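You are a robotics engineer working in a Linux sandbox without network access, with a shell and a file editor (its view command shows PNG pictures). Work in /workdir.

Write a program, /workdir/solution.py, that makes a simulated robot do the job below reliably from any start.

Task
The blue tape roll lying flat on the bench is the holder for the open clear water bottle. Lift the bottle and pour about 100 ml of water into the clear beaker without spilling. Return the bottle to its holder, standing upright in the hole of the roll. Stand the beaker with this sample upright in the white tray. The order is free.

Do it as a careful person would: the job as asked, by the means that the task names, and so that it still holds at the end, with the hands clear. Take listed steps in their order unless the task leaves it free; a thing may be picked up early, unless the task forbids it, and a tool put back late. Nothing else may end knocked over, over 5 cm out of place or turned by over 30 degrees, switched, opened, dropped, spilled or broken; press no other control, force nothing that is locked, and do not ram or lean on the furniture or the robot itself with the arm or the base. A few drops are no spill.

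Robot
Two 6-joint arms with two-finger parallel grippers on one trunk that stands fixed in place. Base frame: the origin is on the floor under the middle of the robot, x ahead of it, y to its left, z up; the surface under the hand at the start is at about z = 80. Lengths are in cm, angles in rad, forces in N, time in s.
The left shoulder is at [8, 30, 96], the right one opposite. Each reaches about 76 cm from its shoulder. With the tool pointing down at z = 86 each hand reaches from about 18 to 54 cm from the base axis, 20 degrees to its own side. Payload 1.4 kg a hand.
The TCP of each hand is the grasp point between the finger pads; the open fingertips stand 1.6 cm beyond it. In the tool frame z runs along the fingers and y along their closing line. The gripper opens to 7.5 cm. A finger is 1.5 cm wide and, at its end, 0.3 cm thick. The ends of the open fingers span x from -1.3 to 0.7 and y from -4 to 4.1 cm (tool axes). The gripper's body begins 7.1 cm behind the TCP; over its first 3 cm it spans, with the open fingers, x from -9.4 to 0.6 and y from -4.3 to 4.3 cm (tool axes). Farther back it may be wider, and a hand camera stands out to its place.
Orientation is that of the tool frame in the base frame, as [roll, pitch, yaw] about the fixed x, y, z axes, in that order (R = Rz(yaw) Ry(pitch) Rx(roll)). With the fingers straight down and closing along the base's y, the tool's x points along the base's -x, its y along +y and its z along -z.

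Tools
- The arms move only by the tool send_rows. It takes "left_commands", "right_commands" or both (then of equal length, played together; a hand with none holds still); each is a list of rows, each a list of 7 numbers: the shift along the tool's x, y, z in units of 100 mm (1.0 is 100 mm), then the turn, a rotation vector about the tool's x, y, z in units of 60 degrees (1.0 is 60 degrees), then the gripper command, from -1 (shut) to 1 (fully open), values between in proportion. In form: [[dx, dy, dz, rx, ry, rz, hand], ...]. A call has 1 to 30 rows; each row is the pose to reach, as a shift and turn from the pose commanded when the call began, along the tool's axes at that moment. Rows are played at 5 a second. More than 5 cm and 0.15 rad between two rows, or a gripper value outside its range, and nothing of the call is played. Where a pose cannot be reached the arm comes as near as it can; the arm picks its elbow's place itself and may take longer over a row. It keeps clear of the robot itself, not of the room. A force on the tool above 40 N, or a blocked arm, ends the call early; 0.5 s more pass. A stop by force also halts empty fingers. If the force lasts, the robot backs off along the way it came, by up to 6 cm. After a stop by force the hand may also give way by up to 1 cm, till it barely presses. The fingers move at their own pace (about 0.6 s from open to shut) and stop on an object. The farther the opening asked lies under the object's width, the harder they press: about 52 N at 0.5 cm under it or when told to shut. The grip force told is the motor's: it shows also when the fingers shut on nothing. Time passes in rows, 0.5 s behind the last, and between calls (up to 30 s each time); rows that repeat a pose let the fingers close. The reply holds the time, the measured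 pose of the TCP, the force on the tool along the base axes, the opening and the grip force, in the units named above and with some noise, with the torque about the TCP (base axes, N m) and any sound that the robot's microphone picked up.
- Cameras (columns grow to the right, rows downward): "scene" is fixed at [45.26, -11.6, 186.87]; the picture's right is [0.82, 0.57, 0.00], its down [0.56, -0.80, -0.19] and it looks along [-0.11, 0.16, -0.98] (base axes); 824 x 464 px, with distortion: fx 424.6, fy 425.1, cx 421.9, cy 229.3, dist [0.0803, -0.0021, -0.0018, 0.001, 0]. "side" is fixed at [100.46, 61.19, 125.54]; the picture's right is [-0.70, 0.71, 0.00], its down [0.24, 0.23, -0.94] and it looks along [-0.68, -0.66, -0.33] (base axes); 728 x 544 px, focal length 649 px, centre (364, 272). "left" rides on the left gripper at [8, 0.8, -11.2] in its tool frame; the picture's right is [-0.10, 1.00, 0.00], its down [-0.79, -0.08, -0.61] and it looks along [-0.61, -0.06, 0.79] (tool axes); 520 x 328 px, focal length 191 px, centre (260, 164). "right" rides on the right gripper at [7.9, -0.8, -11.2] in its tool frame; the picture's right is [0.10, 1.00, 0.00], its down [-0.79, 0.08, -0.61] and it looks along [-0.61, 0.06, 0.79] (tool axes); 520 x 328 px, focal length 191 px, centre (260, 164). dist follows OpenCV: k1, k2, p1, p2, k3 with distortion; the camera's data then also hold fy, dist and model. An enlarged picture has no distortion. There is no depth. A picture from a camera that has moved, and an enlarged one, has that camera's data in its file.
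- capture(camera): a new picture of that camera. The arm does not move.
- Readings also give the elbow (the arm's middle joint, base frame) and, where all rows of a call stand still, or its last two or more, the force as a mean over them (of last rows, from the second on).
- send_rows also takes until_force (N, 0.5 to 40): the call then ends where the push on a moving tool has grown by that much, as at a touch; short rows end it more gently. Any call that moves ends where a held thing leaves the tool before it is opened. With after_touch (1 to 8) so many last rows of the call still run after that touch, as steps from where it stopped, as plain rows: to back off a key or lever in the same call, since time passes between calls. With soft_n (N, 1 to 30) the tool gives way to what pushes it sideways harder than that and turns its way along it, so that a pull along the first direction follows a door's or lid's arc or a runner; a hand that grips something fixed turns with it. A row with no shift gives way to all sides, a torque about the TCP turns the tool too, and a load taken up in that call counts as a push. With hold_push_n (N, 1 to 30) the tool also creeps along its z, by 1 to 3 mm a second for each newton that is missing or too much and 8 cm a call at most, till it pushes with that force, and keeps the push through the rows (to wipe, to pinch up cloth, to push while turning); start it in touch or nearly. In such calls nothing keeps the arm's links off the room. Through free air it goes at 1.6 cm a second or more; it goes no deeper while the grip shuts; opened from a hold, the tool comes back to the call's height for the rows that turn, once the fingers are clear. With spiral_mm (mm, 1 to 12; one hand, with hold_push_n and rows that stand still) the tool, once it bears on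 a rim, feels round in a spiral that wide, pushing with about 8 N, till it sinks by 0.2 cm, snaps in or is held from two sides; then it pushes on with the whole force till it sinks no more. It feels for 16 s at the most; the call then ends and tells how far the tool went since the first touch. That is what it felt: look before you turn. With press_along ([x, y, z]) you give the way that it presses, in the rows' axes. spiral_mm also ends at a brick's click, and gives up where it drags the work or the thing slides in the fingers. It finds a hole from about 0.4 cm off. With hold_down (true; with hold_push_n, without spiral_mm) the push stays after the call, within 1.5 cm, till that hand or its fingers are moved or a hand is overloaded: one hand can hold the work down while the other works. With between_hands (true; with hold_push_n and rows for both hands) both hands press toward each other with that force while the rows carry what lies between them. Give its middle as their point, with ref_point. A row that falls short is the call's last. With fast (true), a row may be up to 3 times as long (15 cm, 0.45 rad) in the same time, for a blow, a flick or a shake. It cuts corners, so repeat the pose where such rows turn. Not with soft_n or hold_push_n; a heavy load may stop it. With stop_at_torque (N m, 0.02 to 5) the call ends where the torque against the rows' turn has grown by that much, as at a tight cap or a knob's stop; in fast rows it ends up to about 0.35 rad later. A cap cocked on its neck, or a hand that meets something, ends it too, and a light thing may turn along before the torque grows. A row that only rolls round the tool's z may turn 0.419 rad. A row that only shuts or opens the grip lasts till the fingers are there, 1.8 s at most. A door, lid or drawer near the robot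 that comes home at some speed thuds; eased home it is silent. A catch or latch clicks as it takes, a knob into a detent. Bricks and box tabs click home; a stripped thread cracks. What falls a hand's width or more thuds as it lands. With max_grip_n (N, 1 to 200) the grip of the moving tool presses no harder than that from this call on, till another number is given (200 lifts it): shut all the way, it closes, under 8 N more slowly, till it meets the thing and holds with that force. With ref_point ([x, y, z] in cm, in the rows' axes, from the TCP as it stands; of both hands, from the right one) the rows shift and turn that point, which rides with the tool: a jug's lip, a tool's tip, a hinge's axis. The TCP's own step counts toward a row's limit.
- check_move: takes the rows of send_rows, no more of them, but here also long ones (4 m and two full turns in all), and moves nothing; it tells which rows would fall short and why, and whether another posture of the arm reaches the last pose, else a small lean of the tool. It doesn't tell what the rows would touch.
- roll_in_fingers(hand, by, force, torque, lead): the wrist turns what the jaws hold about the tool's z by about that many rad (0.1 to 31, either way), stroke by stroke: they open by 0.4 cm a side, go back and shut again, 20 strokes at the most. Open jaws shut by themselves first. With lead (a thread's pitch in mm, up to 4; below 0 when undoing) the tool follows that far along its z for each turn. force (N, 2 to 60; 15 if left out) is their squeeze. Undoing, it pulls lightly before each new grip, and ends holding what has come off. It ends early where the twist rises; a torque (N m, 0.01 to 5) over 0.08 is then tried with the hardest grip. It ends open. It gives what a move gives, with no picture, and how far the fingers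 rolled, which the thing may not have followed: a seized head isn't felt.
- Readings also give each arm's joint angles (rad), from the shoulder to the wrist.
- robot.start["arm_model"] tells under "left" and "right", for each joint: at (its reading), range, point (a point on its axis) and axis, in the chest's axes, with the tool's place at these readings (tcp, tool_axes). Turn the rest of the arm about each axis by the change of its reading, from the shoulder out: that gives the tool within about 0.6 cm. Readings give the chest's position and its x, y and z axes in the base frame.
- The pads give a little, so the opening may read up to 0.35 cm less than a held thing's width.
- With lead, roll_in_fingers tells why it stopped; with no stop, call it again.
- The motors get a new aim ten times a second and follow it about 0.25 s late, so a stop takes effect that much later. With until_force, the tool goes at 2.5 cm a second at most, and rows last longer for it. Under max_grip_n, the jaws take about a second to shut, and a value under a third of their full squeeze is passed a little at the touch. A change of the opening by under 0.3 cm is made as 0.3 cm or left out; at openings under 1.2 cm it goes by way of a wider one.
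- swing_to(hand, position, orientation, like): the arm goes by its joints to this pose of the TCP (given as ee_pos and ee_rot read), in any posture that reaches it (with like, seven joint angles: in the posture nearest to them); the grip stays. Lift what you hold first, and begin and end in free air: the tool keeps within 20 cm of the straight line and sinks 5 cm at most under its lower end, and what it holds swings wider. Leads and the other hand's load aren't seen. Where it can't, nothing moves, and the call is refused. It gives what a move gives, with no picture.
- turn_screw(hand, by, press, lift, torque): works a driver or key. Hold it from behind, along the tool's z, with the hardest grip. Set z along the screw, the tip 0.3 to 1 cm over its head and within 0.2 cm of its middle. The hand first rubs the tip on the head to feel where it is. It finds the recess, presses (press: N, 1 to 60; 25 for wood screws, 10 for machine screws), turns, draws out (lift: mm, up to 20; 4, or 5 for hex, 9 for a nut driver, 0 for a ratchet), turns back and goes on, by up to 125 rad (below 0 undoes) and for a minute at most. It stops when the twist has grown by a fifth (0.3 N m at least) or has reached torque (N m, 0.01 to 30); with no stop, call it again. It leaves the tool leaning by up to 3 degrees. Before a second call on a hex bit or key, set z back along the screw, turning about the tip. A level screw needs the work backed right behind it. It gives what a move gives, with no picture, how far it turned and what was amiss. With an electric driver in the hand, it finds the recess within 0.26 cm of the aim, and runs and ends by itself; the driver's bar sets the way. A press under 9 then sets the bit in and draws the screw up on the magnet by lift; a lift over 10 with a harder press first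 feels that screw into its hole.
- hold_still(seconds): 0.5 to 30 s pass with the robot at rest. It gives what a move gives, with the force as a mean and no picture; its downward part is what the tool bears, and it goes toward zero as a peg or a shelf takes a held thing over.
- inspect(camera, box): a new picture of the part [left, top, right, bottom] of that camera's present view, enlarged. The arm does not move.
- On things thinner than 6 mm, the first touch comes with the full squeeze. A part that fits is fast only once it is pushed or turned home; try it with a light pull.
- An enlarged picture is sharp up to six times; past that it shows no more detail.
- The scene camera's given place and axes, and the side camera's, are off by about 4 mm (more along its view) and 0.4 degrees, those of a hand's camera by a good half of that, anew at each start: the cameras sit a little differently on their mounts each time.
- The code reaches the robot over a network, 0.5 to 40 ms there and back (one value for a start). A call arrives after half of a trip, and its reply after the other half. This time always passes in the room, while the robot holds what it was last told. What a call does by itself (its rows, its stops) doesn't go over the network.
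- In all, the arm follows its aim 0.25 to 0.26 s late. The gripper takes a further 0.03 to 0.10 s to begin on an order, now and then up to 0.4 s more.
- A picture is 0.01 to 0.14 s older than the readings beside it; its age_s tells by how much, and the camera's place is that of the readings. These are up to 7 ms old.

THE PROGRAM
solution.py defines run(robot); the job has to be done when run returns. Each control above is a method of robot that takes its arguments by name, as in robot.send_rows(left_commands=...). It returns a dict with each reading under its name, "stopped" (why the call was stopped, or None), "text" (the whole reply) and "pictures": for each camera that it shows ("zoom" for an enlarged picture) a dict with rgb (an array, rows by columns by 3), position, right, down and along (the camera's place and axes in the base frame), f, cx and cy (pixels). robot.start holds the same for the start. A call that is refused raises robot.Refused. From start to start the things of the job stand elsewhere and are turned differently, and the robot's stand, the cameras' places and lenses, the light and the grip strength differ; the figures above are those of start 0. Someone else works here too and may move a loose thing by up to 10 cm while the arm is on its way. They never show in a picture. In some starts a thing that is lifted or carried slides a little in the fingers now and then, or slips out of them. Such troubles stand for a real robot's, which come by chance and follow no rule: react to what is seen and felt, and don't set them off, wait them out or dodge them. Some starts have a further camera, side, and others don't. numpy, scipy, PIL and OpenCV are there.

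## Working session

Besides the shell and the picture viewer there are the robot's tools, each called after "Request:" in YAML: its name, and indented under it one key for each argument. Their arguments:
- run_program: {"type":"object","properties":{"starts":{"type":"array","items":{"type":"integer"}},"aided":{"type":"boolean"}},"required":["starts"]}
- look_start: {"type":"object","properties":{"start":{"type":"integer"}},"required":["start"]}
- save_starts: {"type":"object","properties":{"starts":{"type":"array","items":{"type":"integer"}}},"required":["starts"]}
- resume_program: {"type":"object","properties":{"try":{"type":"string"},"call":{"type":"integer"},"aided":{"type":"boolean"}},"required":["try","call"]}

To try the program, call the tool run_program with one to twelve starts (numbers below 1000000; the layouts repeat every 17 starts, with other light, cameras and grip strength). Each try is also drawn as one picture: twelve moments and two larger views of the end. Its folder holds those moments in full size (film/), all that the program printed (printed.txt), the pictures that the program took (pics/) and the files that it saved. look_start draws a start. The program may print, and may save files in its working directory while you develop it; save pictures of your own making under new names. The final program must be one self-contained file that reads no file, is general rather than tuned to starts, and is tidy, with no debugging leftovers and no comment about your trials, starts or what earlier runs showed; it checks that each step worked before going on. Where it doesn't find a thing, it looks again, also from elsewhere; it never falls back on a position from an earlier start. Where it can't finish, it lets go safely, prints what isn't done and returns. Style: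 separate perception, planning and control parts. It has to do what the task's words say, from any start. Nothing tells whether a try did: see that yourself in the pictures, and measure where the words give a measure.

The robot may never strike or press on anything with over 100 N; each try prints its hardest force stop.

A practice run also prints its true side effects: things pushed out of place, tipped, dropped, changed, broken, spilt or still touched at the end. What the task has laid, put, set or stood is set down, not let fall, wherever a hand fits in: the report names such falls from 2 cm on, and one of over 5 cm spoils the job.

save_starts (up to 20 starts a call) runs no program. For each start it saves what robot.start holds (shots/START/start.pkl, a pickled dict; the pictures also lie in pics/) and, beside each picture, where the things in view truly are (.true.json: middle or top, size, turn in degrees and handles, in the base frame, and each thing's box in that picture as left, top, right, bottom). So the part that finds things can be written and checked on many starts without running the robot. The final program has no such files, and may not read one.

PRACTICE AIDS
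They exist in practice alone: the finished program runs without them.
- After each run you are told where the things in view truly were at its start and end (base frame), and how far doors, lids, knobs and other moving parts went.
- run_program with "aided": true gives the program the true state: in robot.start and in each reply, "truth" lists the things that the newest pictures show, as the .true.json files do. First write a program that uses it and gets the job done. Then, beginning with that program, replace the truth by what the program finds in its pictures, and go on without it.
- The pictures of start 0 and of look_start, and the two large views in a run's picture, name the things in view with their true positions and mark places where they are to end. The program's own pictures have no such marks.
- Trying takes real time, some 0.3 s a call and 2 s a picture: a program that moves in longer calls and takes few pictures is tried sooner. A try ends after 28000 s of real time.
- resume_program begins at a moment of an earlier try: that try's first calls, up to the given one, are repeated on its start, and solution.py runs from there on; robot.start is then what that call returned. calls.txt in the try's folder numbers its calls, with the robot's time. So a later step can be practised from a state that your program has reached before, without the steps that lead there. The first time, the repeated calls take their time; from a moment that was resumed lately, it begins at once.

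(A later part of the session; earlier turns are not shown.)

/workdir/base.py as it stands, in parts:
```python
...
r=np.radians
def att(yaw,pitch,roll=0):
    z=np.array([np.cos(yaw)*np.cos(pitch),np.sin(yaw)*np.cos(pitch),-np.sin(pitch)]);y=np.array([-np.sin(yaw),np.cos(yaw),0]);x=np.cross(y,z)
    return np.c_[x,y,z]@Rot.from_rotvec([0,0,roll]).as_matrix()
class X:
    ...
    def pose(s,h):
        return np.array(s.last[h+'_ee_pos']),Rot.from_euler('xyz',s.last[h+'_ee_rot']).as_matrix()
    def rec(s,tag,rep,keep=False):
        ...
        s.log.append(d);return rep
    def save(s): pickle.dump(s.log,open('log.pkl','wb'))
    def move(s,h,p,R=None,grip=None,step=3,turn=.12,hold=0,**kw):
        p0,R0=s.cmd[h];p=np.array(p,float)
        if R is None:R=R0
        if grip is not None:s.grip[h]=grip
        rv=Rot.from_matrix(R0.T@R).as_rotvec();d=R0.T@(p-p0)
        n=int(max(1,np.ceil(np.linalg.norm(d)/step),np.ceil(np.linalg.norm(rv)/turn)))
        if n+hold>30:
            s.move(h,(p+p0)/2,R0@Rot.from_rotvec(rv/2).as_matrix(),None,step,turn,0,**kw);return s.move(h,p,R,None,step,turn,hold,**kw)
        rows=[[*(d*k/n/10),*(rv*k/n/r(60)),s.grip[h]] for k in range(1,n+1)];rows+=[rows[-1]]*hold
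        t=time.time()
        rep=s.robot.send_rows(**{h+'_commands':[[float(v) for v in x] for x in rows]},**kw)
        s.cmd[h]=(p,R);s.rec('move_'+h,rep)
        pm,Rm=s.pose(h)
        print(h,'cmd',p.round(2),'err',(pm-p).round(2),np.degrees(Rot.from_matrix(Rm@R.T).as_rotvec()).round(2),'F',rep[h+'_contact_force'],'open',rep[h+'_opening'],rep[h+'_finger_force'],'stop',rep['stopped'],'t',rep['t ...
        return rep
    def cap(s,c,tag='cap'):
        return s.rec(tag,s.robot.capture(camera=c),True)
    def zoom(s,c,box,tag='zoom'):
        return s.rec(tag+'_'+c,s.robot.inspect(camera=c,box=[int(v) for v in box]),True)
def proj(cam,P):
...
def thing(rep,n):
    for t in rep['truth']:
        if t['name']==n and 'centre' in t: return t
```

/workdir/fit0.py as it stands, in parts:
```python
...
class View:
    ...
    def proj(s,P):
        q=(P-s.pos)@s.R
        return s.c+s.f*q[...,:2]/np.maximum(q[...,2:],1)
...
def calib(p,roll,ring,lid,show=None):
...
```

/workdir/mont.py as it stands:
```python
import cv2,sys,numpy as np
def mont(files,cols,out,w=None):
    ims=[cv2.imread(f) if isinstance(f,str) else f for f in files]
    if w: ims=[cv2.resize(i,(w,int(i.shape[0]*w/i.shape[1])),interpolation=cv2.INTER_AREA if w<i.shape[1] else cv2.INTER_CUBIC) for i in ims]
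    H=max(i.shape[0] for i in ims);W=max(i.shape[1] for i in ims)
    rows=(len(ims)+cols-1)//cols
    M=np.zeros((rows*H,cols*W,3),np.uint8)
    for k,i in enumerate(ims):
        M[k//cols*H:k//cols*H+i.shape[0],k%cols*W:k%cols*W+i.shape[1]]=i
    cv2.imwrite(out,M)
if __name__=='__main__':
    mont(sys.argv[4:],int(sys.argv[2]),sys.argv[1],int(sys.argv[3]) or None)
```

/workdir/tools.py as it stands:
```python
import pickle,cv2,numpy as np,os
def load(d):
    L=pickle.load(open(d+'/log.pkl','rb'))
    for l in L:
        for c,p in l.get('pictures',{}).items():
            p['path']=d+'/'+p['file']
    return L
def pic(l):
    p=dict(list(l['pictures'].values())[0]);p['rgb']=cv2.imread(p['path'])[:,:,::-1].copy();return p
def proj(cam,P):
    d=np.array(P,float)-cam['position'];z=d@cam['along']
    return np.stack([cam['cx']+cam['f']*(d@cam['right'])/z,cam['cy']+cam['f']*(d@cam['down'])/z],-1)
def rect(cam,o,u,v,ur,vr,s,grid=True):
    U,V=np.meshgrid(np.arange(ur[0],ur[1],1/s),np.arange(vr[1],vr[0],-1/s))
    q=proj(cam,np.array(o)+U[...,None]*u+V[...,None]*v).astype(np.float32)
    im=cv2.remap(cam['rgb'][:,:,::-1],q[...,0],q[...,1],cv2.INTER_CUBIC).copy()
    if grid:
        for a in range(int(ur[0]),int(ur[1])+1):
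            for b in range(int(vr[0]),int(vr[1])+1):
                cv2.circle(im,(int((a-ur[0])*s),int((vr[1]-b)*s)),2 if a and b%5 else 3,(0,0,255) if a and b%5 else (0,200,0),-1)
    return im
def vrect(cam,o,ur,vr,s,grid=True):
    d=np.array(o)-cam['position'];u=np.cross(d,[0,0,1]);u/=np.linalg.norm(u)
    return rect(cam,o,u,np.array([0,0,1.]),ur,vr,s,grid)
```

Request:
run_program:
  starts: [0,2,4]
  aided: true

```text
start 0: the program ran to its end; ended at 18 s after 29 calls; force stops 0; side effects: none; picture: runs/004_start0/film.png
truly, at the start (base frame, cm): rinse water bottle middle [58.0, -19.0, 88.4], turned 90.0 degrees; lab beaker middle [44.6, -1.1, 84.7], turned -160.0 degrees; masking tape middle [58.5, -19.0, 81.2], turned 90.0 degrees; weighing tray top [51.1, 27.9, 80.4], turned 143.0 degrees; weighing tray middle [51.1, 27.9, 81.7], turned 143.0 degrees; lid middle [55.0, -32.0, 80.8], turned 90.0 degrees; reset button middle [70.5, 20.5, 86.0], slid to -0.0 (shut 0.0, open 0.4); rework tray middle [72.0, -30.0, 81.1], turned 90.0 degrees; mode dial middle [73.0, 28.0, 86.4], turned to 0.0 degrees (shut 0.0, open 120.0); empty-socket board middle [72.0, -24.0, 81.0], turned 90.0 degrees; tester power switch middle [73.0, 34.8, 86.4], turned to 60.0 degrees (shut 0.0, open 60.0); empty-socket board middle [72.0, -36.0, 81.0], turned 88.0 degrees; start button middle [70.5, 14.7, 86.0], slid to -0.0 (shut 0.0, open 0.4); print button middle [75.8, 45.7, 89.0], slid to -0.0 (shut 0.0, open 0.4); emergency stop button middle [77.0, 15.5, 87.8], slid to 0.0 (shut 0.0, open 0.8); plug-in relay middle [73.5, -9.5, 81.0], turned 90.0 degrees
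truly, at the end (base frame, cm): rinse water bottle middle [58.0, -19.0, 88.4], turned 90.0 degrees; lab beaker middle [44.6, -1.1, 84.7], turned -160.0 degrees; masking tape middle [58.5, -19.0, 81.2], turned 90.0 degrees; weighing tray top [51.1, 27.9, 80.4], turned 143.0 degrees; weighing tray middle [51.1, 27.9, 81.7], turned 143.0 degrees; lid middle [55.0, -32.0, 80.8], turned 90.0 degrees; empty-socket board middle [72.0, -24.0, 81.0], turned 90.0 degrees; rework tray middle [72.0, -30.0, 81.1], turned 90.0 degrees; plug-in relay middle [73.5, -9.5, 81.0], turned 90.0 degrees; relay tray middle [72.0, -7.0, 80.9], turned 90.0 degrees; plug-in relay middle [70.5, -4.5, 81.0], turned 90.0 degrees; empty-socket board middle [72.0, -36.0, 81.0], turned 88.0 degrees; reset button middle [70.5, 20.5, 86.0], slid to -0.0 (shut 0.0, open 0.4); mode dial middle [73.0, 28.0, 86.4], turned to 0.0 degrees (shut 0.0, open 120.0); tester power switch middle [73.0, 34.8, 86.4], turned to 60.0 degrees (shut 0.0, open 60.0); start button middle [70.5, 14.7, 86.0], slid to -0.0 (shut 0.0, open 0.4)
truly, parts that move: reset button slides from 0 (shut) to 4 (open) mm: -0 at the start, -0 to -0 on the way, -0 at the end; mode dial turns from 0 (shut) to 120 (open) degrees: 0 at the start, 0 to 0 on the way, 0 at the end; tester power switch turns from 0 (shut) to 60 (open) degrees: 60 at the start, 60 to 60 on the way, 60 at the end; start button slides from 0 (shut) to 4 (open) mm: -0 at the start, -0 to -0 on the way, -0 at the end; print button slides from 0 (shut) to 4 (open) mm: -0 at the start, -0 to -0 on the way, -0 at the end; emergency stop button slides from 0 (shut) to 8 (open) mm: 0 at the start, 0 to 0 on the way, 0 at the end; printer switch turns from 0 (shut)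 to 60 (open) degrees: 60 at the start, 60 to 60 on the way, 60 at the end
right cmd [ 35. -34. 100.] err [ 0.28 -0.01  0.12] [-0.35 -0.17 -0.22] F [2.4, 0.9, 0.4] open 7.51 0.0 stop None t 1.6 pics [] 2.26
right cmd [ 49.19 -20.86 101.5 ] err [-0.59 -0.15 -0.07] [0.12 0.62 0.27] F [-6.2, -1.7, -3.2] open 7.51 0.1 stop None t 3.5 pics [] 2.36
right cmd [ 49.19 -20.86  95.5 ] err [ 0.02 -0.05 -0.33] [-0.01  0.64  0.06] F [6.1, -0.1, 1.3] open 7.51 0.1 stop None t 4.8 pics [] 1.71
right cmd [ 49.19 -20.86  92.5 ] err [ 0.3  -0.06  0.78] [ 0.29 -0.76  0.07] F [-0.2, -0.7, 3.3] open 7.51 0.1 stop None t 5.7 pics [] 1.21
right cmd [ 49.19 -20.86  88.5 ] err [ 0.15 -0.16  0.53] [ 0.22 -0.43 -0.04] F [0.3, 0.2, 3.9] open 7.51 0.0 stop None t 6.7 pics [] 1.45
right cmd [ 52.13 -20.24  88.5 ] err [-0.26 -0.24  0.04] [ 0.19 -0.26 -0.04] F [-6.9, -0.9, 0.9] open 7.51 0.1 stop None t 7.4 pics [] 1.17
right cmd [ 49.19 -20.86  92.5 ] err [0.24 0.   0.14] [ 0.23 -0.48  0.01] F [5.1, 1.2, -1.8] open 7.51 0.0 stop None t 8.3 pics [] 1.25
right cmd [ 49.19 -20.86  92.5 ] err [ 0.05 -0.01  0.  ] [-0.4  -0.09  0.17] F [-0.2, -0.6, 1.3] open 7.51 0.0 stop None t 9.5 pics [] 1.61
right cmd [ 49.19 -20.86  92.5 ] err [-0.06 -0.06 -0.28] [ 0.26  0.34 -0.14] F [0.2, -1.0, -3.1] open 7.51 0.0 stop None t 10.6 pics [] 1.5
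right cmd [ 49.19 -20.86  92.5 ] err [ 0.06 -0.03  0.02] [0.56 0.11 0.15] F [-0.8, 0.1, -0.6] open 7.51 0.0 stop None t 11.7 pics [] 1.38
right cmd [ 49.19 -20.86  92.5 ] err [-0.1   0.   -0.34] [-0.4   0.32  0.16] F [-4.0, -0.3, -1.0] open 7.51 0.1 stop None t 13.1 pics [] 1.46
right cmd [ 49.19 -20.86  92.5 ] err [-0.05 -0.11  0.07] [-0.15 -0.51  0.15] F [-2.8, -1.2, 2.1] open 7.51 0.1 stop None t 14.2 pics [] 1.54
right cmd [ 49.19 -20.86  92.5 ] err [-0.03  0.09 -0.4 ] [-0.07  0.51 -0.2 ] F [2.8, 1.0, -2.2] open 7.51 0.0 stop None t 15.3 pics [] 1.36
right cmd [ 49.19 -20.86  92.5 ] err [-0.16  0.02  0.11] [ 0.25 -0.2  -0.15] F [-3.8, 1.7, -2.9] open 7.51 0.0 stop None t 16.5 pics [] 1.54
right cmd [ 49.19 -20.86  92.5 ] err [ 0.1  -0.06 -0.2 ] [-0.05  0.4   0.09] F [3.0, -0.4, -1.6] open 7.51 0.1 stop None t 17.7 pics [] 1.45

start 2: the program ran to its end; ended at 17 s after 29 calls; force stops 0; side effects: none; picture: runs/004_start2/film.png
truly, at the start (base frame, cm): rinse water bottle middle [48.0, -24.0, 88.4], turned 90.0 degrees; lab beaker middle [43.6, -2.8, 84.7], turned 55.0 degrees; masking tape middle [48.5, -24.0, 81.2], turned 90.0 degrees; weighing tray top [43.7, 24.7, 80.4], turned -128.0 degrees; weighing tray middle [43.7, 24.7, 81.7], turned -128.0 degrees; lid middle [45.0, -37.0, 80.8], turned 90.0 degrees; tester power switch middle [63.0, 29.8, 86.4], turned to 60.0 degrees (shut 0.0, open 60.0); mode dial middle [63.0, 23.0, 86.4], turned to 0.0 degrees (shut 0.0, open 120.0); reset button middle [60.5, 15.5, 86.0], slid to -0.0 (shut 0.0, open 0.4); print button middle [65.8, 40.7, 89.0], slid to -0.0 (shut 0.0, open 0.4); start button middle [60.5, 9.7, 86.0], slid to -0.0 (shut 0.0, open 0.4); printer switch middle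 [66.6, 46.5, 89.5], turned to 60.0 degrees (shut 0.0, open 60.0); empty-socket board middle [62.0, -29.0, 81.0], turned 90.0 degrees; rework tray middle [62.0, -35.0, 81.1], turned 90.0 degrees; emergency stop button middle [67.0, 10.5, 87.8], slid to 0.0 (shut 0.0, open 0.8); empty-socket board middle [62.0, -41.0, 81.0], turned 88.0 degrees
truly, at the end (base frame, cm): rinse water bottle middle [48.0, -24.0, 88.4], turned 90.0 degrees; lab beaker middle [43.6, -2.8, 84.7], turned 55.0 degrees; masking tape middle [48.5, -24.0, 81.2], turned 90.0 degrees; weighing tray top [43.7, 24.7, 80.4], turned -128.0 degrees; weighing tray middle [43.7, 24.7, 81.7], turned -128.0 degrees; lid middle [45.0, -37.0, 80.8], turned 90.0 degrees; tester power switch middle [63.0, 29.8, 86.4], turned to 60.0 degrees (shut 0.0, open 60.0); mode dial middle [63.0, 23.0, 86.4], turned to 0.0 degrees (shut 0.0, open 120.0); reset button middle [60.5, 15.5, 86.0], slid to -0.0 (shut 0.0, open 0.4); empty-socket board middle [62.0, -29.0, 81.0], turned 90.0 degrees; print button middle [65.8, 40.7, 89.0], slid to -0.0 (shut 0.0, open 0.4); rework tray middle [62.0, -35.0, 81.1], turned 90.0 degrees; start button middle [60.5, 9.7, 86.0], slid to -0.0 (shut 0.0, open 0.4); plug-in relay middle [60.5, -9.5, 81.0], turned 90.0 degrees; plug-in relay middle [63.5, -14.5, 81.0], turned 90.0 degrees; relay tray middle [62.0, -12.0, 80.9], turned 90.0 degrees
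truly, parts that move: tester power switch turns from 0 (shut) to 60 (open) degrees: 60 at the start, 60 to 60 on the way, 60 at the end; mode dial turns from 0 (shut) to 120 (open) degrees: 0 at the start, 0 to 0 on the way, 0 at the end; reset button slides from 0 (shut) to 4 (open) mm: -0 at the start, -0 to -0 on the way, -0 at the end; print button slides from 0 (shut) to 4 (open) mm: -0 at the start, -0 to -0 on the way, -0 at the end; start button slides from 0 (shut) to 4 (open) mm: -0 at the start, -0 to -0 on the way, -0 at the end; printer switch turns from 0 (shut) to 60 (open) degrees: 60 at the start, 60 to 60 on the way, 60 at the end; emergency stop button slides from 0 (shut) to 8 (open) mm: 0 at the start, 0 to 0 on the way, 0 at the end
right cmd [ 35. -34. 100.] err [-0.05  0.01 -0.41] [-0.36  0.69 -0.22] F [-1.9, 0.4, -2.9] open 7.51 0.1 stop None t 1.6 pics [] 2.45
right cmd [ 39.09 -25.27 101.5 ] err [ 0.08 -0.1  -0.01] [0.03 0.3  0.21] F [1.5, -1.7, -0.1] open 7.51 0.2 stop None t 2.9 pics [] 1.73
right cmd [ 39.09 -25.27  95.5 ] err [ 0.14 -0.02  0.03] [-0.09  0.27  0.08] F [5.2, 1.1, 2.6] open 7.51 0.0 stop None t 4.1 pics [] 1.61
right cmd [ 39.09 -25.27  92.5 ] err [ 0.26 -0.08  0.42] [-0.07 -0.42 -0.14] F [-0.3, 0.9, 3.7] open 7.51 0.0 stop None t 5.0 pics [] 1.48
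right cmd [ 39.09 -25.27  88.5 ] err [ 0.12 -0.02  0.3 ] [-0.13 -0.2   0.04] F [0.2, -0.5, 3.5] open 7.51 0.1 stop None t 6.0 pics [] 1.31
right cmd [ 42.06 -24.85  88.5 ] err [-0.41 -0.15 -0.35] [-0.23  0.66 -0.02] F [-2.7, -1.4, 1.8] open 7.51 0.1 stop None t 6.9 pics [] 1.42
right cmd [ 39.09 -25.27  92.5 ] err [ 0.05 -0.13 -0.18] [-0.11 -0.02  0.03] F [3.1, 1.1, -2.9] open 7.51 0.1 stop None t 7.9 pics [] 1.13
right cmd [ 39.09 -25.27  92.5 ] err [0.04 0.02 0.03] [-0.45 -0.03 -0.13] F [1.5, -0.1, -1.4] open 7.51 0.2 stop None t 9.0 pics [] 1.61
right cmd [ 39.09 -25.27  92.5 ] err [-0.12  0.01 -0.24] [ 0.63  0.37 -0.01] F [3.6, 1.0, -0.3] open 7.51 0.1 stop None t 10.1 pics [] 1.75
right cmd [ 39.09 -25.27  92.5 ] err [0.1  0.07 0.19] [ 0.44 -0.17 -0.21] F [-1.8, -2.4, 0.5] open 7.51 0.1 stop None t 11.4 pics [] 1.74
right cmd [ 39.09 -25.27  92.5 ] err [-0.09  0.02 -0.23] [-0.4   0.22  0.26] F [-1.5, 3.0, -0.2] open 7.51 0.0 stop None t 12.5 pics [] 1.36
right cmd [ 39.09 -25.27  92.5 ] err [-0.18 -0.04 -0.23] [-0.14  0.13  0.3 ] F [-2.9, -2.8, 0.0] open 7.51 0.0 stop None t 13.6 pics [] 1.76
right cmd [ 39.09 -25.27  92.5 ] err [0.1  0.12 0.05] [ 0.31  0.04 -0.34] F [0.6, 2.2, 2.4] open 7.51 0.1 stop None t 15.0 pics [] 1.64
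right cmd [ 39.09 -25.27  92.5 ] err [-0.21  0.05 -0.26] [ 0.25  0.35 -0.22] F [-4.0, 0.7, -2.1] open 7.51 0.1 stop None t 16.1 pics [] 1.32
right cmd [ 39.09 -25.27  92.5 ] err [ 0.13 -0.04 -0.05] [-0.21  0.08  0.22] F [3.1, -2.0, 1.6] open 7.51 0.1 stop None t 17.3 pics [] 1.76

start 4: the program ran to its end; ended at 18 s after 29 calls; force stops 0; side effects: none; picture: runs/004_start4/film.png
truly, at the start (base frame, cm): rinse water bottle middle [43.0, -19.0, 88.4], turned 90.0 degrees; lab beaker middle [43.1, 2.8, 84.7], turned 54.0 degrees; masking tape middle [43.5, -19.0, 81.2], turned 90.0 degrees; weighing tray top [42.1, 23.1, 80.4], turned 17.0 degrees; lid middle [40.0, -32.0, 80.8], turned 90.0 degrees; weighing tray middle [42.1, 23.1, 81.7], turned 17.0 degrees; mode dial middle [58.0, 28.0, 86.4], turned to 0.0 degrees (shut 0.0, open 120.0); reset button middle [55.5, 20.5, 86.0], slid to -0.0 (shut 0.0, open 0.4); tester power switch middle [58.0, 34.8, 86.4], turned to 60.0 degrees (shut 0.0, open 60.0); rework tray middle [57.0, -30.0, 81.1], turned 90.0 degrees; empty-socket board middle [57.0, -24.0, 81.0], turned 90.0 degrees; empty-socket board middle [57.0, -36.0, 81.0], turned 88.0 degrees; start button middle [55.5, 14.7, 86.0], slid to -0.0 (shut 0.0, open 0.4); print button middle [60.8, 45.7, 89.0], slid to -0.0 (shut 0.0, open 0.4); emergency stop button middle [62.0, 15.5, 87.8], slid to 0.0 (shut 0.0, open 0.8); plug-in relay middle [58.5, -9.5, 81.0], turned 90.0 degrees
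truly, at the end (base frame, cm): rinse water bottle middle [43.0, -19.0, 88.4], turned 90.0 degrees; lab beaker middle [43.1, 2.8, 84.7], turned 54.0 degrees; masking tape middle [43.5, -19.0, 81.2], turned 90.0 degrees; weighing tray top [42.1, 23.1, 80.4], turned 17.0 degrees; weighing tray middle [42.1, 23.1, 81.7], turned 17.0 degrees; lid middle [40.0, -32.0, 80.8], turned 90.0 degrees; mode dial middle [58.0, 28.0, 86.4], turned to 0.0 degrees (shut 0.0, open 120.0); reset button middle [55.5, 20.5, 86.0], slid to -0.0 (shut 0.0, open 0.4); tester power switch middle [58.0, 34.8, 86.4], turned to 60.0 degrees (shut 0.0, open 60.0); start button middle [55.5, 14.7, 86.0], slid to -0.0 (shut 0.0, open 0.4); empty-socket board middle [57.0, -24.0, 81.0], turned 90.0 degrees; print button middle [60.8, 45.7, 89.0], slid to -0.0 (shut 0.0, open 0.4); emergency stop button middle [62.0, 15.5, 87.8], slid to 0.0 (shut 0.0, open 0.8); rework tray middle [57.0, -30.0, 81.1], turned 90.0 degrees; plug-in relay middle [58.5, -9.5, 81.0], turned 90.0 degrees; empty-socket board middle [57.0, -36.0, 81.0], turned 88.0 degrees
truly, parts that move: mode dial turns from 0 (shut) to 120 (open) degrees: 0 at the start, 0 to 0 on the way, 0 at the end; reset button slides from 0 (shut) to 4 (open) mm: -0 at the start, -0 to -0 on the way, -0 at the end; tester power switch turns from 0 (shut) to 60 (open) degrees: 60 at the start, 60 to 60 on the way, 60 at the end; start button slides from 0 (shut) to 4 (open) mm: -0 at the start, -0 to -0 on the way, -0 at the end; print button slides from 0 (shut) to 4 (open) mm: -0 at the start, -0 to -0 on the way, -0 at the end; emergency stop button slides from 0 (shut) to 8 (open) mm: 0 at the start, 0 to 0 on the way, 0 at the end; printer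 switch turns from 0 (shut) to 60 (open) degrees: 60 at the start, 60 to 60 on the way, 60 at the end
right cmd [ 35. -34. 100.] err [ 0.12 -0.04  0.17] [-0.36 -0.22 -0.34] F [2.9, 1.3, 2.1] open 7.5 0.0 stop None t 1.6 pics [] 2.55
right cmd [ 34.37 -21.56 101.5 ] err [ 0.06 -0.05 -0.04] [0.02 0.49 0.11] F [2.3, -0.3, 1.1] open 7.5 0.1 stop None t 3.1 pics [] 2.09
right cmd [ 34.37 -21.56  95.5 ] err [ 0.18 -0.02  0.11] [ 0.    0.18 -0.06] F [3.3, 0.9, 3.0] open 7.5 0.1 stop None t 4.3 pics [] 1.8
right cmd [ 34.37 -21.56  92.5 ] err [ 0.13 -0.01  0.31] [ 0.13 -0.15 -0.18] F [1.5, -0.2, 2.3] open 7.5 0.1 stop None t 5.4 pics [] 1.4
right cmd [ 34.37 -21.56  88.5 ] err [0.2  0.19 0.21] [ 0.13 -0.39 -0.05] F [2.4, -1.4, 2.6] open 7.5 0.1 stop None t 6.4 pics [] 1.57
right cmd [ 37.25 -20.71  88.5 ] err [-0.39 -0.1  -0.52] [-0.1   0.38 -0.22] F [-5.5, -0.2, 1.9] open 7.5 0.1 stop None t 7.3 pics [] 1.26
right cmd [ 34.37 -21.56  92.5 ] err [-0.27 -0.02 -0.37] [ 0.    0.12 -0.17] F [0.8, -0.4, -2.8] open 7.5 0.1 stop None t 8.3 pics [] 1.2
right cmd [ 34.37 -21.56  92.5 ] err [-0.15 -0.05 -0.17] [-0.45  0.03  0.06] F [-2.0, -1.0, -1.0] open 7.5 0.1 stop None t 9.5 pics [] 1.57
right cmd [ 34.37 -21.56  92.5 ] err [-0.1  -0.15 -0.26] [ 0.3   0.26 -0.12] F [-4.0, -1.3, -2.3] open 7.5 0.0 stop None t 10.7 pics [] 1.71
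right cmd [ 34.37 -21.56  92.5 ] err [ 0.02 -0.05  0.08] [ 0.36 -0.04 -0.21] F [1.3, 0.2, 2.2] open 7.5 0.0 stop None t 11.9 pics [] 1.63
right cmd [ 34.37 -21.56  92.5 ] err [-0.11  0.   -0.25] [-0.32  0.14  0.17] F [1.7, -0.7, -4.1] open 7.5 0.1 stop None t 13.2 pics [] 1.8
right cmd [ 34.37 -21.56  92.5 ] err [-0.22 -0.25 -0.38] [-0.53  0.09  0.16] F [-1.4, -2.6, -1.6] open 7.5 0.1 stop None t 14.4 pics [] 1.88
right cmd [ 34.37 -21.56  92.5 ] err [0.05 0.04 0.03] [ 0.17 -0.13 -0.3 ] F [1.1, 2.1, 2.5] open 7.5 0.0 stop None t 15.6 pics [] 1.49
right cmd [ 34.37 -21.56  92.5 ] err [-0.13  0.   -0.19] [ 0.08  0.17 -0.52] F [-5.4, 1.7, -1.1] open 7.5 0.0 stop None t 16.8 pics [] 1.48
right cmd [ 34.37 -21.56  92.5 ] err [ 0.06 -0.09  0.02] [-0.23 -0.08  0.17] F [3.4, -0.6, 1.8] open 7.5 0.2 stop None t 18.0 pics [] 1.34
```

```bash
cd /workdir; cat > an1.py <<'E'
from tools import *
from fit0 import *
from mont import mont
from base import thing
np.set_printoptions(precision=2,suppress=True,linewidth=170)
show=[]
for st in (0,2,4):
    L=load(f'runs/004_start{st}');s=L[0]
    roll,b,lid=[np.array(thing(s,n)['centre']) for n in('masking tape','rinse water bottle','lid')]
    for l in L:
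        if 'right_ee_pos' in l: last=l
        if l['tag']!='cap':continue
        p=pic(l);x,sd,med,ok=calib(p,roll,b,lid,show if st==2 else None)
        tcp=np.array(last['right_ee_pos']);Rt=Rot.from_euler('xyz',last['right_ee_rot']).as_matrix()
        dR=Rot.from_rotvec(x[3:]).as_matrix();dt=p['position']+x[:3]+dR@(tcp-p['position'])-tcp
        print(st,tcp,'dcam',x[:3],'dtcp',dt,'rot',np.degrees(x[3:]),'tool',np.degrees(Rt.T@x[3:]),'sd',sd[:3].max().round(2),np.degrees(sd[3:]).max().round(2),round(med,2),round(ok,2))
mont([show[i] for i in(0,1,3,4)],2,'v/a.png',800)
E
python3 an1.py
```

```text
0 [ 48.6  -21.01 101.43] dcam [-0.43 -0.13 -0.56] dtcp [-0.41 -0.24 -0.61] rot [-1.13 -0.07 -0.22] tool [ 1.    0.17 -0.54] sd 1.22 3.12 0.16 0.48
0 [ 49.21 -20.91  95.17] dcam [ 0.47 -0.06  0.05] dtcp [ 0.53 -0.31 -0.53] rot [-0.79  2.29 -1.05] tool [1.03 2.41 0.37] sd 1.22 3.16 0.19 0.49
0 [ 49.49 -20.92  93.28] dcam [0.35 0.09 0.07] dtcp [ 0.52 -0.09 -0.5 ] rot [-2.14  1.95 -1.26] tool [ 1.82  2.35 -1.06] sd 1.19 3.2 0.21 0.38
0 [ 49.34 -21.02  89.03] dcam [ 0.45 -0.61 -0.14] dtcp [ 0.43 -0.21 -0.58] rot [-2.82  1.12  1.19] tool [-0.08  1.68 -2.79] sd 0.23 0.56 0.33 0.71
0 [ 51.87 -20.48  88.54] dcam [ 0.59 -1.17 -0.02] dtcp [ 0.47 -0.44 -0.52] rot [-2.95  1.32  2.6 ] tool [-1.32  1.9  -3.44] sd 0.19 0.53 0.26 0.64
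0 [ 49.43 -20.86  92.64] dcam [0.35 0.07 0.16] dtcp [ 0.53 -0.13 -0.46] rot [-2.3   2.08 -1.34] tool [ 1.96  2.51 -1.13] sd 1.18 3.16 0.36 0.39
0 [ 49.24 -20.87  92.5 ] dcam [ 0.29 -0.63 -0.5 ] dtcp [ 0.31 -0.21 -0.8 ] rot [-2.93  1.03  1.23] tool [ 0.49  1.53 -2.93] sd 0.2 0.51 0.32 0.72
0 [ 49.13 -20.92  92.22] dcam [ 0.74 -1.6   0.05] dtcp [ 0.6  -0.77 -0.53] rot [-2.65  1.74  3.17] tool [-1.96  2.26 -3.34] sd 0.39 0.95 0.31 0.5
0 [ 49.25 -20.89  92.52] dcam [0.41 0.14 0.15] dtcp [ 0.61 -0.09 -0.41] rot [-2.09  1.57 -1.39] tool [ 1.2   2.52 -0.99] sd 1.15 3.17 0.19 0.47
0 [ 49.09 -20.86  92.16] dcam [ 0.77 -1.56  0.12] dtcp [ 0.58 -0.62 -0.49] rot [-2.83  1.79  3.61] tool [-2.31  2.32 -3.67] sd 0.38 0.93 0.29 0.53
0 [ 49.14 -20.97  92.57] dcam [ 0.58 -2.07  0.12] dtcp [ 0.64 -1.01 -0.49] rot [-2.81  2.43  3.96] tool [-2.46  2.28 -4.27] sd 0.34 0.78 0.24 0.54
0 [ 49.16 -20.77  92.1 ] dcam [ 0.72 -1.42  0.05] dtcp [ 0.58 -0.58 -0.55] rot [-2.86  1.76  3.15] tool [-1.85  2.31 -3.52] sd 0.37 0.91 0.25 0.52
0 [ 49.03 -20.84  92.61] dcam [ 0.42  0.27 -0.11] dtcp [ 0.55  0.19 -0.48] rot [-1.82  0.78 -0.79] tool [ 1.24  1.51 -0.84] sd 1.14 3.19 0.25 0.37
0 [ 49.29 -20.92  92.3 ] dcam [ 0.32 -0.04 -0.  ] dtcp [ 0.46 -0.17 -0.56] rot [-2.31  1.79 -1.02] tool [ 1.71  2.23 -1.3 ] sd 1.18 3.11 0.19 0.44
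2 [ 39.17 -25.37 101.49] dcam [-0.89 -0.32  0.19] dtcp [-0.72 -0.32  0.92] rot [ 2.86 -2.59 -0.67] tool [-1.46 -2.98  2.08] sd 1.23 3.14 0.12 0.36
2 [ 39.23 -25.29  95.53] dcam [-0.88 -0.37  0.13] dtcp [-0.85 -0.69  0.94] rot [ 5.31 -2.39 -1.13] tool [-1.91 -3.12  4.66] sd 1.25 3.07 0.32 0.37
2 [ 39.35 -25.35  92.92] dcam [-0.53 -0.46  1.23] dtcp [-0.4  -1.29  1.27] rot [ 9.24  1.39 -1.51] tool [-2.36  0.1   9.17] sd 1.23 3.14 0.6 0.18
2 [ 39.21 -25.29  88.8 ] dcam [-0.6  -0.03  0.79] dtcp [-0.68 -0.17  1.26] rot [ 3.11 -1.42  0.13] tool [-1.28 -1.85  2.58] sd 0.33 0.76 0.34 0.68
2 [ 41.65 -25.    88.15] dcam [-0.59 -0.05  0.81] dtcp [-0.67 -0.15  1.27] rot [ 3.19 -1.34  0.27] tool [-1.48 -1.77  2.59] sd 0.22 0.55 0.3 0.68
2 [ 39.14 -25.4   92.32] dcam [-0.92 -0.04  0.15] dtcp [-1.08 -0.26  0.96] rot [ 4.03 -2.76  0.  ] tool [-1.46 -3.3   3.29] sd 1.24 3.07 0.49 0.25
2 [ 39.13 -25.25  92.53] dcam [-0.64  0.21  0.93] dtcp [-0.71 -0.03  1.27] rot [ 3.2  -1.48 -0.36] tool [-1.47 -1.5   2.86] sd 0.39 0.93 0.63 0.62
2 [ 38.97 -25.26  92.26] dcam [-0.84 -0.3   0.59] dtcp [-0.89 -0.68  1.13] rot [ 5.65 -1.26 -0.35] tool [-1.93 -2.05  5.07] sd 1.24 3.11 0.52 0.19
2 [ 39.19 -25.2   92.69] dcam [-0.48 -0.13  0.5 ] dtcp [-0.53 -0.34  1.16] rot [ 4.76 -1.07  0.  ] tool [-1.16 -2.24  4.17] sd 1.2 3.11 0.28 0.32
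2 [ 39.   -25.25  92.27] dcam [-0.88 -0.06  0.26] dtcp [-1.01 -0.28  0.99] rot [ 4.24 -2.34  0.04] tool [-1.6  -2.93  3.51] sd 1.24 3.05 0.3 0.29
2 [ 38.91 -25.31  92.27] dcam [-0.44 -1.    0.82] dtcp [-0.5  -0.58  1.17] rot [ 3.94 -1.63  2.65] tool [-4.09 -1.18  2.66] sd 0.58 1.33 0.37 0.48
2 [ 39.19 -25.15  92.55] dcam [-0.53  0.11  0.7 ] dtcp [-0.63  0.4   0.88] rot [ 0.12 -0.77  1.29] tool [-1.19 -0.77 -0.51] sd 1.25 3.11 0.62 0.21
2 [ 38.88 -25.22  92.24] dcam [-0.7  -0.12  0.44] dtcp [-0.75 -0.34  1.05] rot [ 3.8  -1.03 -0.08] tool [-1.22 -2.43  2.85] sd 1.19 3.06 0.18 0.31
2 [ 39.22 -25.31  92.45] dcam [-0.96 -0.09  0.05] dtcp [-1.11 -0.31  0.88] rot [ 3.84 -2.81 -0.04] tool [-1.34 -3.34  3.12] sd 1.24 3.07 0.51 0.28
4 [ 34.43 -21.61 101.46] dcam [-0.66 -0.11 -0.11] dtcp [-0.64 -0.01  0.12] rot [ 0.01 -1.02  0.46] tool [-0.08 -0.98 -0.54] sd 1.19 3.18 0.12 0.39
4 [ 34.55 -21.58  95.61] dcam [-0.28 -0.2  -0.02] dtcp [-0.24 -0.32  0.06] rot [ 1.29  0.08 -0.55] tool [-0.27 -0.29  1.35] sd 1.2 3.13 0.25 0.39
4 [ 34.5  -21.57  92.81] dcam [-0.1   0.06  0.52] dtcp [-0.05  0.05  0.29] rot [-1.26  0.62 -0.32] tool [ 0.71  0.96 -0.82] sd 1.18 3.15 0.49 0.26
4 [ 34.57 -21.37  88.71] dcam [ 0.26 -1.34  0.33] dtcp [-0.06 -0.48  0.21] rot [-2.11 -0.32  3.49] tool [-2.35  0.3  -3.33] sd 0.36 0.92 0.29 0.62
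4 [ 36.86 -20.81  87.98] dcam [ 0.26 -1.35  0.38] dtcp [-0.09 -0.41  0.25] rot [-1.98 -0.17  3.92] tool [-2.76  0.4  -3.39] sd 0.24 0.69 0.28 0.59
4 [ 34.1  -21.58  92.13] dcam [-0.15  0.09  0.62] dtcp [-0.1   0.11  0.34] rot [-1.54  0.71 -0.24] tool [ 0.74  1.12 -1.07] sd 1.19 3.11 0.29 0.33
4 [ 34.22 -21.61  92.33] dcam [-0.45  0.29 -0.61] dtcp [-0.57  0.53 -0.2 ] rot [-3.58 -2.3   0.25] tool [ 0.96 -1.61 -3.83] sd 0.32 0.71 0.49 0.56
4 [ 34.27 -21.71  92.24] dcam [-0.14  0.07  0.59] dtcp [-0.09  0.08  0.33] rot [-1.54  0.62 -0.26] tool [ 0.78  1.03 -1.08] sd 1.18 3.12 0.37 0.33
4 [ 34.39 -21.61  92.58] dcam [-0.08  0.08  0.29] dtcp [-0.06  0.07  0.22] rot [-0.87 -0.15 -0.17] tool [ 0.45  0.27 -0.73] sd 1.13 3.15 0.11 0.35
4 [ 34.26 -21.56  92.25] dcam [-0.14  0.06  0.58] dtcp [-0.09  0.06  0.33] rot [-1.5   0.59 -0.32] tool [ 0.81  1.   -1.03] sd 1.18 3.12 0.35 0.32
4 [ 34.15 -21.81  92.12] dcam [ 0.16 -1.74  0.55] dtcp [ 0.08 -0.66  0.23] rot [-2.23  1.08  4.21] tool [-2.95  1.11 -3.72] sd 0.5 1.15 0.39 0.43
4 [ 34.42 -21.52  92.53] dcam [-0.16  0.08  0.36] dtcp [-0.15  0.14  0.24] rot [-1.28  0.1  -0.03] tool [ 0.51  0.45 -1.09] sd 1.18 3.15 0.21 0.32
4 [ 34.24 -21.56  92.31] dcam [-0.08  0.14  0.25] dtcp [-0.13  0.18  0.35] rot [-0.59 -0.88  0.07] tool [ 0.33 -0.45 -0.9 ] sd 1.11 3.16 0.16 0.33
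4 [ 34.43 -21.65  92.52] dcam [-0.13  0.09  0.63] dtcp [-0.05  0.04  0.34] rot [-1.31  0.81 -0.49] tool [ 0.86  1.16 -0.73] sd 1.18 3.13 0.34 0.3
```

View /workdir/v/a.png

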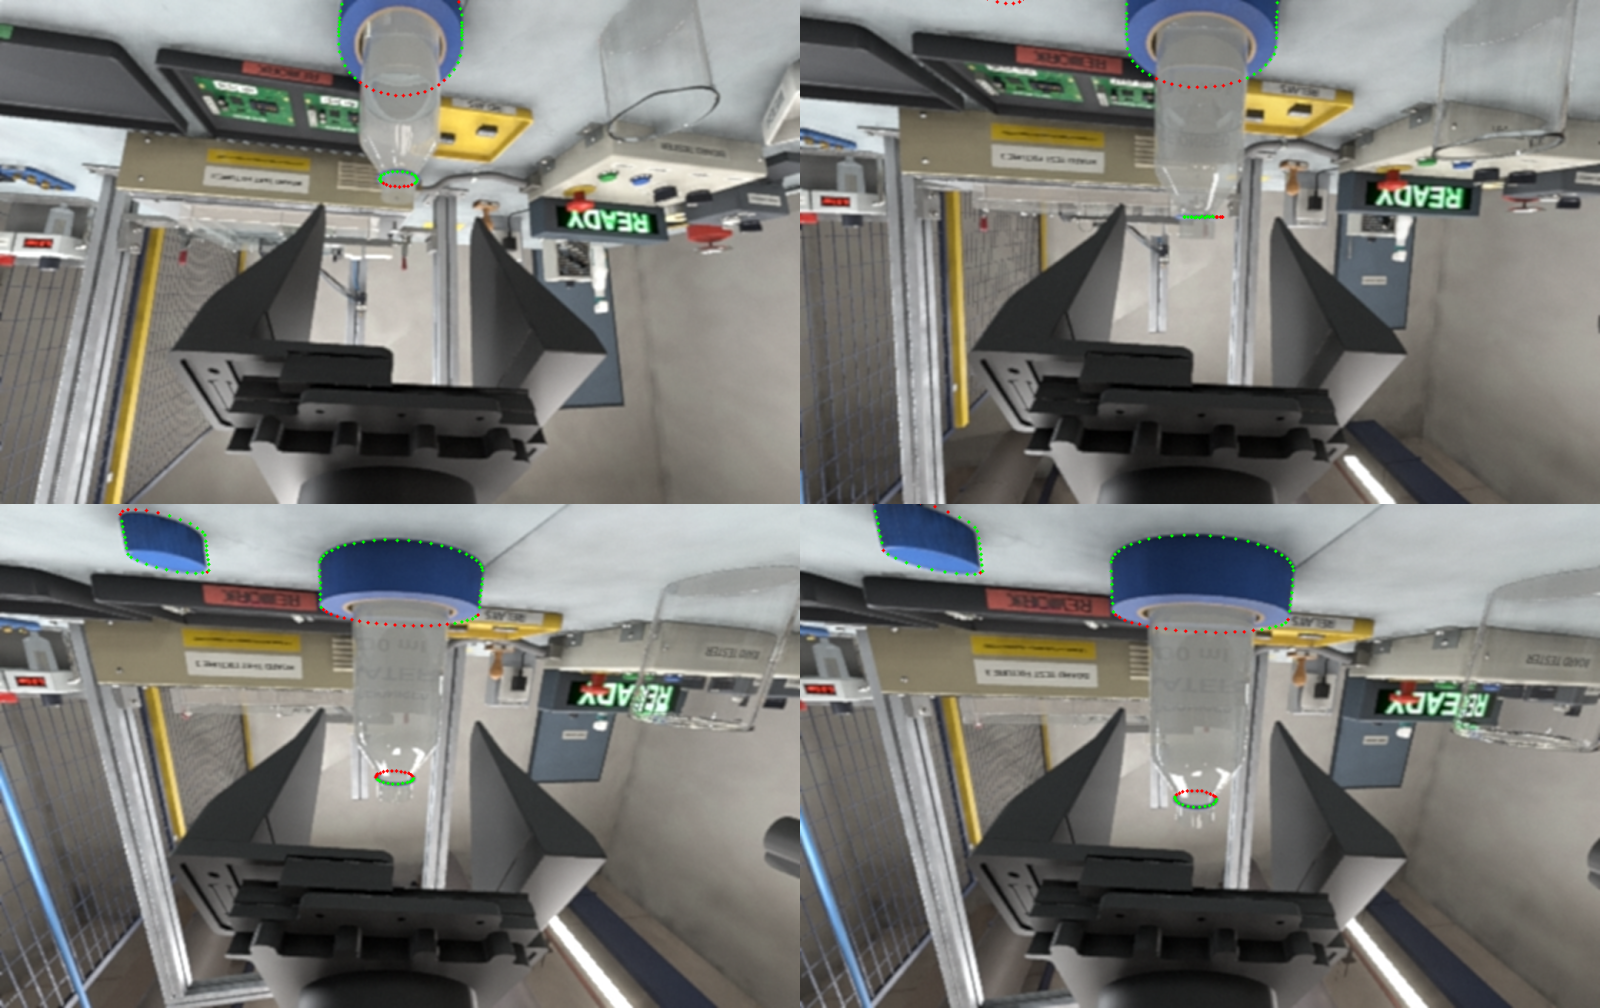

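```bash
cd /workdir; python3 - <<'E'
from tools import *
L=load('runs/004_start0')
for l in L[:4]: print(l['tag'],list(l)[-6:],len(l.get('truth',[])))
E
python3 - <<'E'
s=open('/workdir/base.py').read()
s=s.replace("        print(h,'cmd'","        s.say(h,'cmd'").replace(",'pics',list(rep.get('pictures',{})),round(time.time()-t,2))",",[k for k in rep if 'hand out' in k or 'sound' in k or 'hear' in k])")
s=s.replace("    def save(s)","    def say(s,*a): print(*a,file=open('trace.txt','a'))\n    def save(s)")
s=s.replace("        return s.rec(tag+'_'+c,s.robot.inspect(camera=c,box=[int(v) for v in box]),True)","        H,W=s.robot.start['pictures'][c]['rgb'].shape[:2] if c in s.robot.start['pictures'] else (328,520)\n        return s.rec(tag+'_'+c,s.robot.inspect(camera=c,box=[int(v) for v in np.clip(box,0,[W,H,W,H])]),True)")
open('/workdir/base.py','w').write(s)
E
cat > e4.py <<'E'
def settle(x,h,p,R,n=2,**kw):
    x.move(h,p,R,**kw)
    for i in range(n):
        pm,Rm=x.pose(h)
        if np.linalg.norm(pm-p)<.15: break
        x.move(h,x.cmd[h][0]+.8*(p-pm))
def run(robot):
    x=X(robot);s=robot.start
    roll,b,lid,k=[np.array(thing(s,n)['centre']) for n in('masking tape','rinse water bottle','lid','lab beaker')]
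    x.move('right',[35,-34,100],att(0,r(70)));x.move('left',[35,34,100],att(0,r(70)))
    yaw=np.arctan2(b[1]+30,b[0]-6);u=np.array([np.cos(yaw),np.sin(yaw),0])
    HG=7.5;g=np.array([b[0],b[1],80+HG]);R=att(yaw,r(24))
    x.move('right',g-8*u+[0,0,12],R)
    dt=np.zeros(3);dR=np.eye(3)
    for back,up in((8,2),(6,0),(4,0),(2,0)):
        settle(x,'right',g-back*u+[0,0,up]-dt,dR.T@R)
        p=x.cap('right')['pictures']['right'];c,sd,med,ok=calib(p,roll,b,lid if back>5 else None)
        tcp,_=x.pose('right');D=Rot.from_rotvec(c[3:]).as_matrix();dt=p['position']+c[:3]+D@(tcp-p['position'])-tcp
        if back>5:dR=D
        x.say('calib',dt.round(2),np.degrees(c[3:]).round(2),med,ok)
    settle(x,'right',g-dt,dR.T@R);x.cap('right')
    x.move('right',x.cmd['right'][0],grip=-1,hold=6,max_grip_n=35);rep=x.cap('right','gripped');x.say(thing(rep,'rinse water bottle'))
    tcp,Rt=x.pose('right');tcp=tcp+dt;Rt=dR@Rt
    base_t=Rt.T@(np.array([b[0],b[1],80])-tcp);B_t=Rt.T@att(yaw,0)
    x.move('right',x.cmd['right'][0]+[0,0,6],step=1.5);rep=x.cap('right','lifted');x.say(thing(rep,'rinse water bottle'))
    # left observer
    yl=np.arctan2(k[1]-30,k[0]-6)-r(20);ul=np.array([np.cos(yl),np.sin(yl),0]);Rl=att(yl,r(55))
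    gl=np.array([k[0],k[1],88])-11*ul
    x.move('left',gl+[0,0,10],Rl);x.move('left',gl)
    cam=x.cap('left')['pictures']['left']
    yp=np.arctan2(k[1]-9+30,k[0]-6);f=np.array([np.cos(yp),np.sin(yp),0]);d=np.array([-f[1],f[0],0])
    def pourpose(th,lip):
        sp=r(30)*min(1,th/r(60))
        Rb=Rot.from_rotvec(-f*th).as_matrix()@Rot.from_rotvec([0,0,-sp]).as_matrix()
        Rtool=Rb@att(yp,0)@B_t.T;ax=Rb[:,2]
        mouth=lip-1.3*(Rot.from_rotvec(-f*th).as_matrix()@d)
        p=mouth-16.8*ax-Rtool@base_t
        return p-dt,dR.T@Rtool
    for th,off,z in((0,-8,103),(20,-5,101),(40,-3,97),(55,-1.5,94),(62,-1,93)):
        x.move('right',*pourpose(r(th),np.array([k[0],k[1],z])+off*d),step=2,turn=.07)
    c=proj(cam,k+[0,0,-2]);c2=proj(cam,k+[0,0,3])
    for th in range(66,96,2):
        x.move('right',*pourpose(r(th),np.array([k[0],k[1],92])-1*d),hold=12)
        rep=x.zoom('left',[c2[0]-110,c2[1]-70,c2[0]+110,c2[1]+70],f'p{th}');x.say(th,thing(rep,'rinse water bottle'),thing(rep,'lab beaker'))
        if th in(70,86):
            x.cap('right')
            for cn in('side','scene'):
                cc=s['pictures'][cn];q=proj(cc,k+[0,-4,5]);w=14*cc['f']/((k-cc['position'])@cc['along']);x.zoom(cn,[q[0]-w,q[1]-w,q[0]+w,q[1]+w])
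    x.move('right',*pourpose(r(55),np.array([k[0],k[1],94])-1.5*d),hold=5)
    x.zoom('left',[c2[0]-110,c2[1]-70,c2[0]+110,c2[1]+70],'end')
    cn='side';cc=s['pictures'][cn];q=proj(cc,k);w=7*cc['f']/((k-cc['position'])@cc['along']);x.zoom(cn,[q[0]-w,q[1]-w,q[0]+w,q[1]+w])
    x.save()
E
cat base.py fit0.py e4.py > solution.py
```

```text
start ['right_elbow', 'chest position', 'chest axes', 'truth', 'arm_model', 'tag'] 16
move_right ['right_elbow', "right joints allow a turn about the tool's z of", 'chest position', 'chest axes', 'truth', 'tag'] 16
move_right ['right_elbow', "right joints allow a turn about the tool's z of", 'chest position', 'chest axes', 'truth', 'tag'] 16
cap ['stopped', 'text', 'taken', 'truth', 'tag', 'pictures'] 16
```

Request:
run_program:
  starts: [0]
  aided: true

```text
start 0: the program ran to its end; ended at 69 s after 71 calls; force stops 0; side effects: water bottle tipped; water bottle is still touched; picture: runs/005_start0/film.png
truly, at the start (base frame, cm): rinse water bottle middle [58.0, -19.0, 88.4], turned 90.0 degrees; lab beaker middle [44.6, -1.1, 84.7], turned -160.0 degrees; masking tape middle [58.5, -19.0, 81.2], turned 90.0 degrees; weighing tray top [51.1, 27.9, 80.4], turned 143.0 degrees; weighing tray middle [51.1, 27.9, 81.7], turned 143.0 degrees; lid middle [55.0, -32.0, 80.8], turned 90.0 degrees; reset button middle [70.5, 20.5, 86.0], slid to -0.0 (shut 0.0, open 0.4); rework tray middle [72.0, -30.0, 81.1], turned 90.0 degrees; mode dial middle [73.0, 28.0, 86.4], turned to 0.0 degrees (shut 0.0, open 120.0); empty-socket board middle [72.0, -24.0, 81.0], turned 90.0 degrees; tester power switch middle [73.0, 34.8, 86.4], turned to 60.0 degrees (shut 0.0, open 60.0); empty-socket board middle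 [72.0, -36.0, 81.0], turned 88.0 degrees; start button middle [70.5, 14.7, 86.0], slid to -0.0 (shut 0.0, open 0.4); print button middle [75.8, 45.7, 89.0], slid to -0.0 (shut 0.0, open 0.4); emergency stop button middle [77.0, 15.5, 87.8], slid to 0.0 (shut 0.0, open 0.8); plug-in relay middle [73.5, -9.5, 81.0], turned 90.0 degrees
truly, at the end (base frame, cm): rinse water bottle middle [49.4, -8.9, 89.7], turned 79.0 degrees; lab beaker middle [47.3, 2.6, 84.7], turned -148.0 degrees; masking tape middle [56.0, -19.4, 81.2], turned 90.0 degrees; weighing tray top [51.1, 27.9, 80.4], turned 143.0 degrees; plug-in relay middle [70.5, -4.5, 81.0], turned 90.0 degrees; weighing tray middle [51.1, 27.9, 81.7], turned 143.0 degrees; relay tray middle [72.0, -7.0, 80.9], turned 90.0 degrees; lid middle [55.0, -32.0, 80.8], turned 90.0 degrees; plug-in relay middle [73.5, -9.5, 81.0], turned 90.0 degrees; empty-socket board middle [72.0, -24.0, 81.0], turned 90.0 degrees; start button middle [70.5, 14.7, 86.0], slid to -0.0 (shut 0.0, open 0.4); rework tray middle [72.0, -30.0, 81.1], turned 90.0 degrees; reset button middle [70.5, 20.5, 86.0], slid to -0.0 (shut 0.0, open 0.4); empty-socket board middle [72.0, -36.0, 81.0], turned 88.0 degrees; emergency stop button middle [77.0, 15.5, 87.8], slid to 0.0 (shut 0.0, open 0.8); mode dial middle [73.0, 28.0, 86.4], turned to 0.0 degrees (shut 0.0, open 120.0)
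truly, parts that move: reset button slides from 0 (shut) to 4 (open) mm: -0 at the start, -0 to -0 on the way, -0 at the end; mode dial turns from 0 (shut) to 120 (open) degrees: 0 at the start, 0 to 0 on the way, 0 at the end; tester power switch turns from 0 (shut) to 60 (open) degrees: 60 at the start, 60 to 60 on the way, 60 at the end; start button slides from 0 (shut) to 4 (open) mm: -0 at the start, -0 to -0 on the way, -0 at the end; print button slides from 0 (shut) to 4 (open) mm: -0 at the start, -0 to -0 on the way, -0 at the end; emergency stop button slides from 0 (shut) to 8 (open) mm: 0 at the start, 0 to 0 on the way, 0 at the end; printer switch turns from 0 (shut) to 60 (open) degrees: 60 at the start, 60 to 60 on the way, 60 at the end
```

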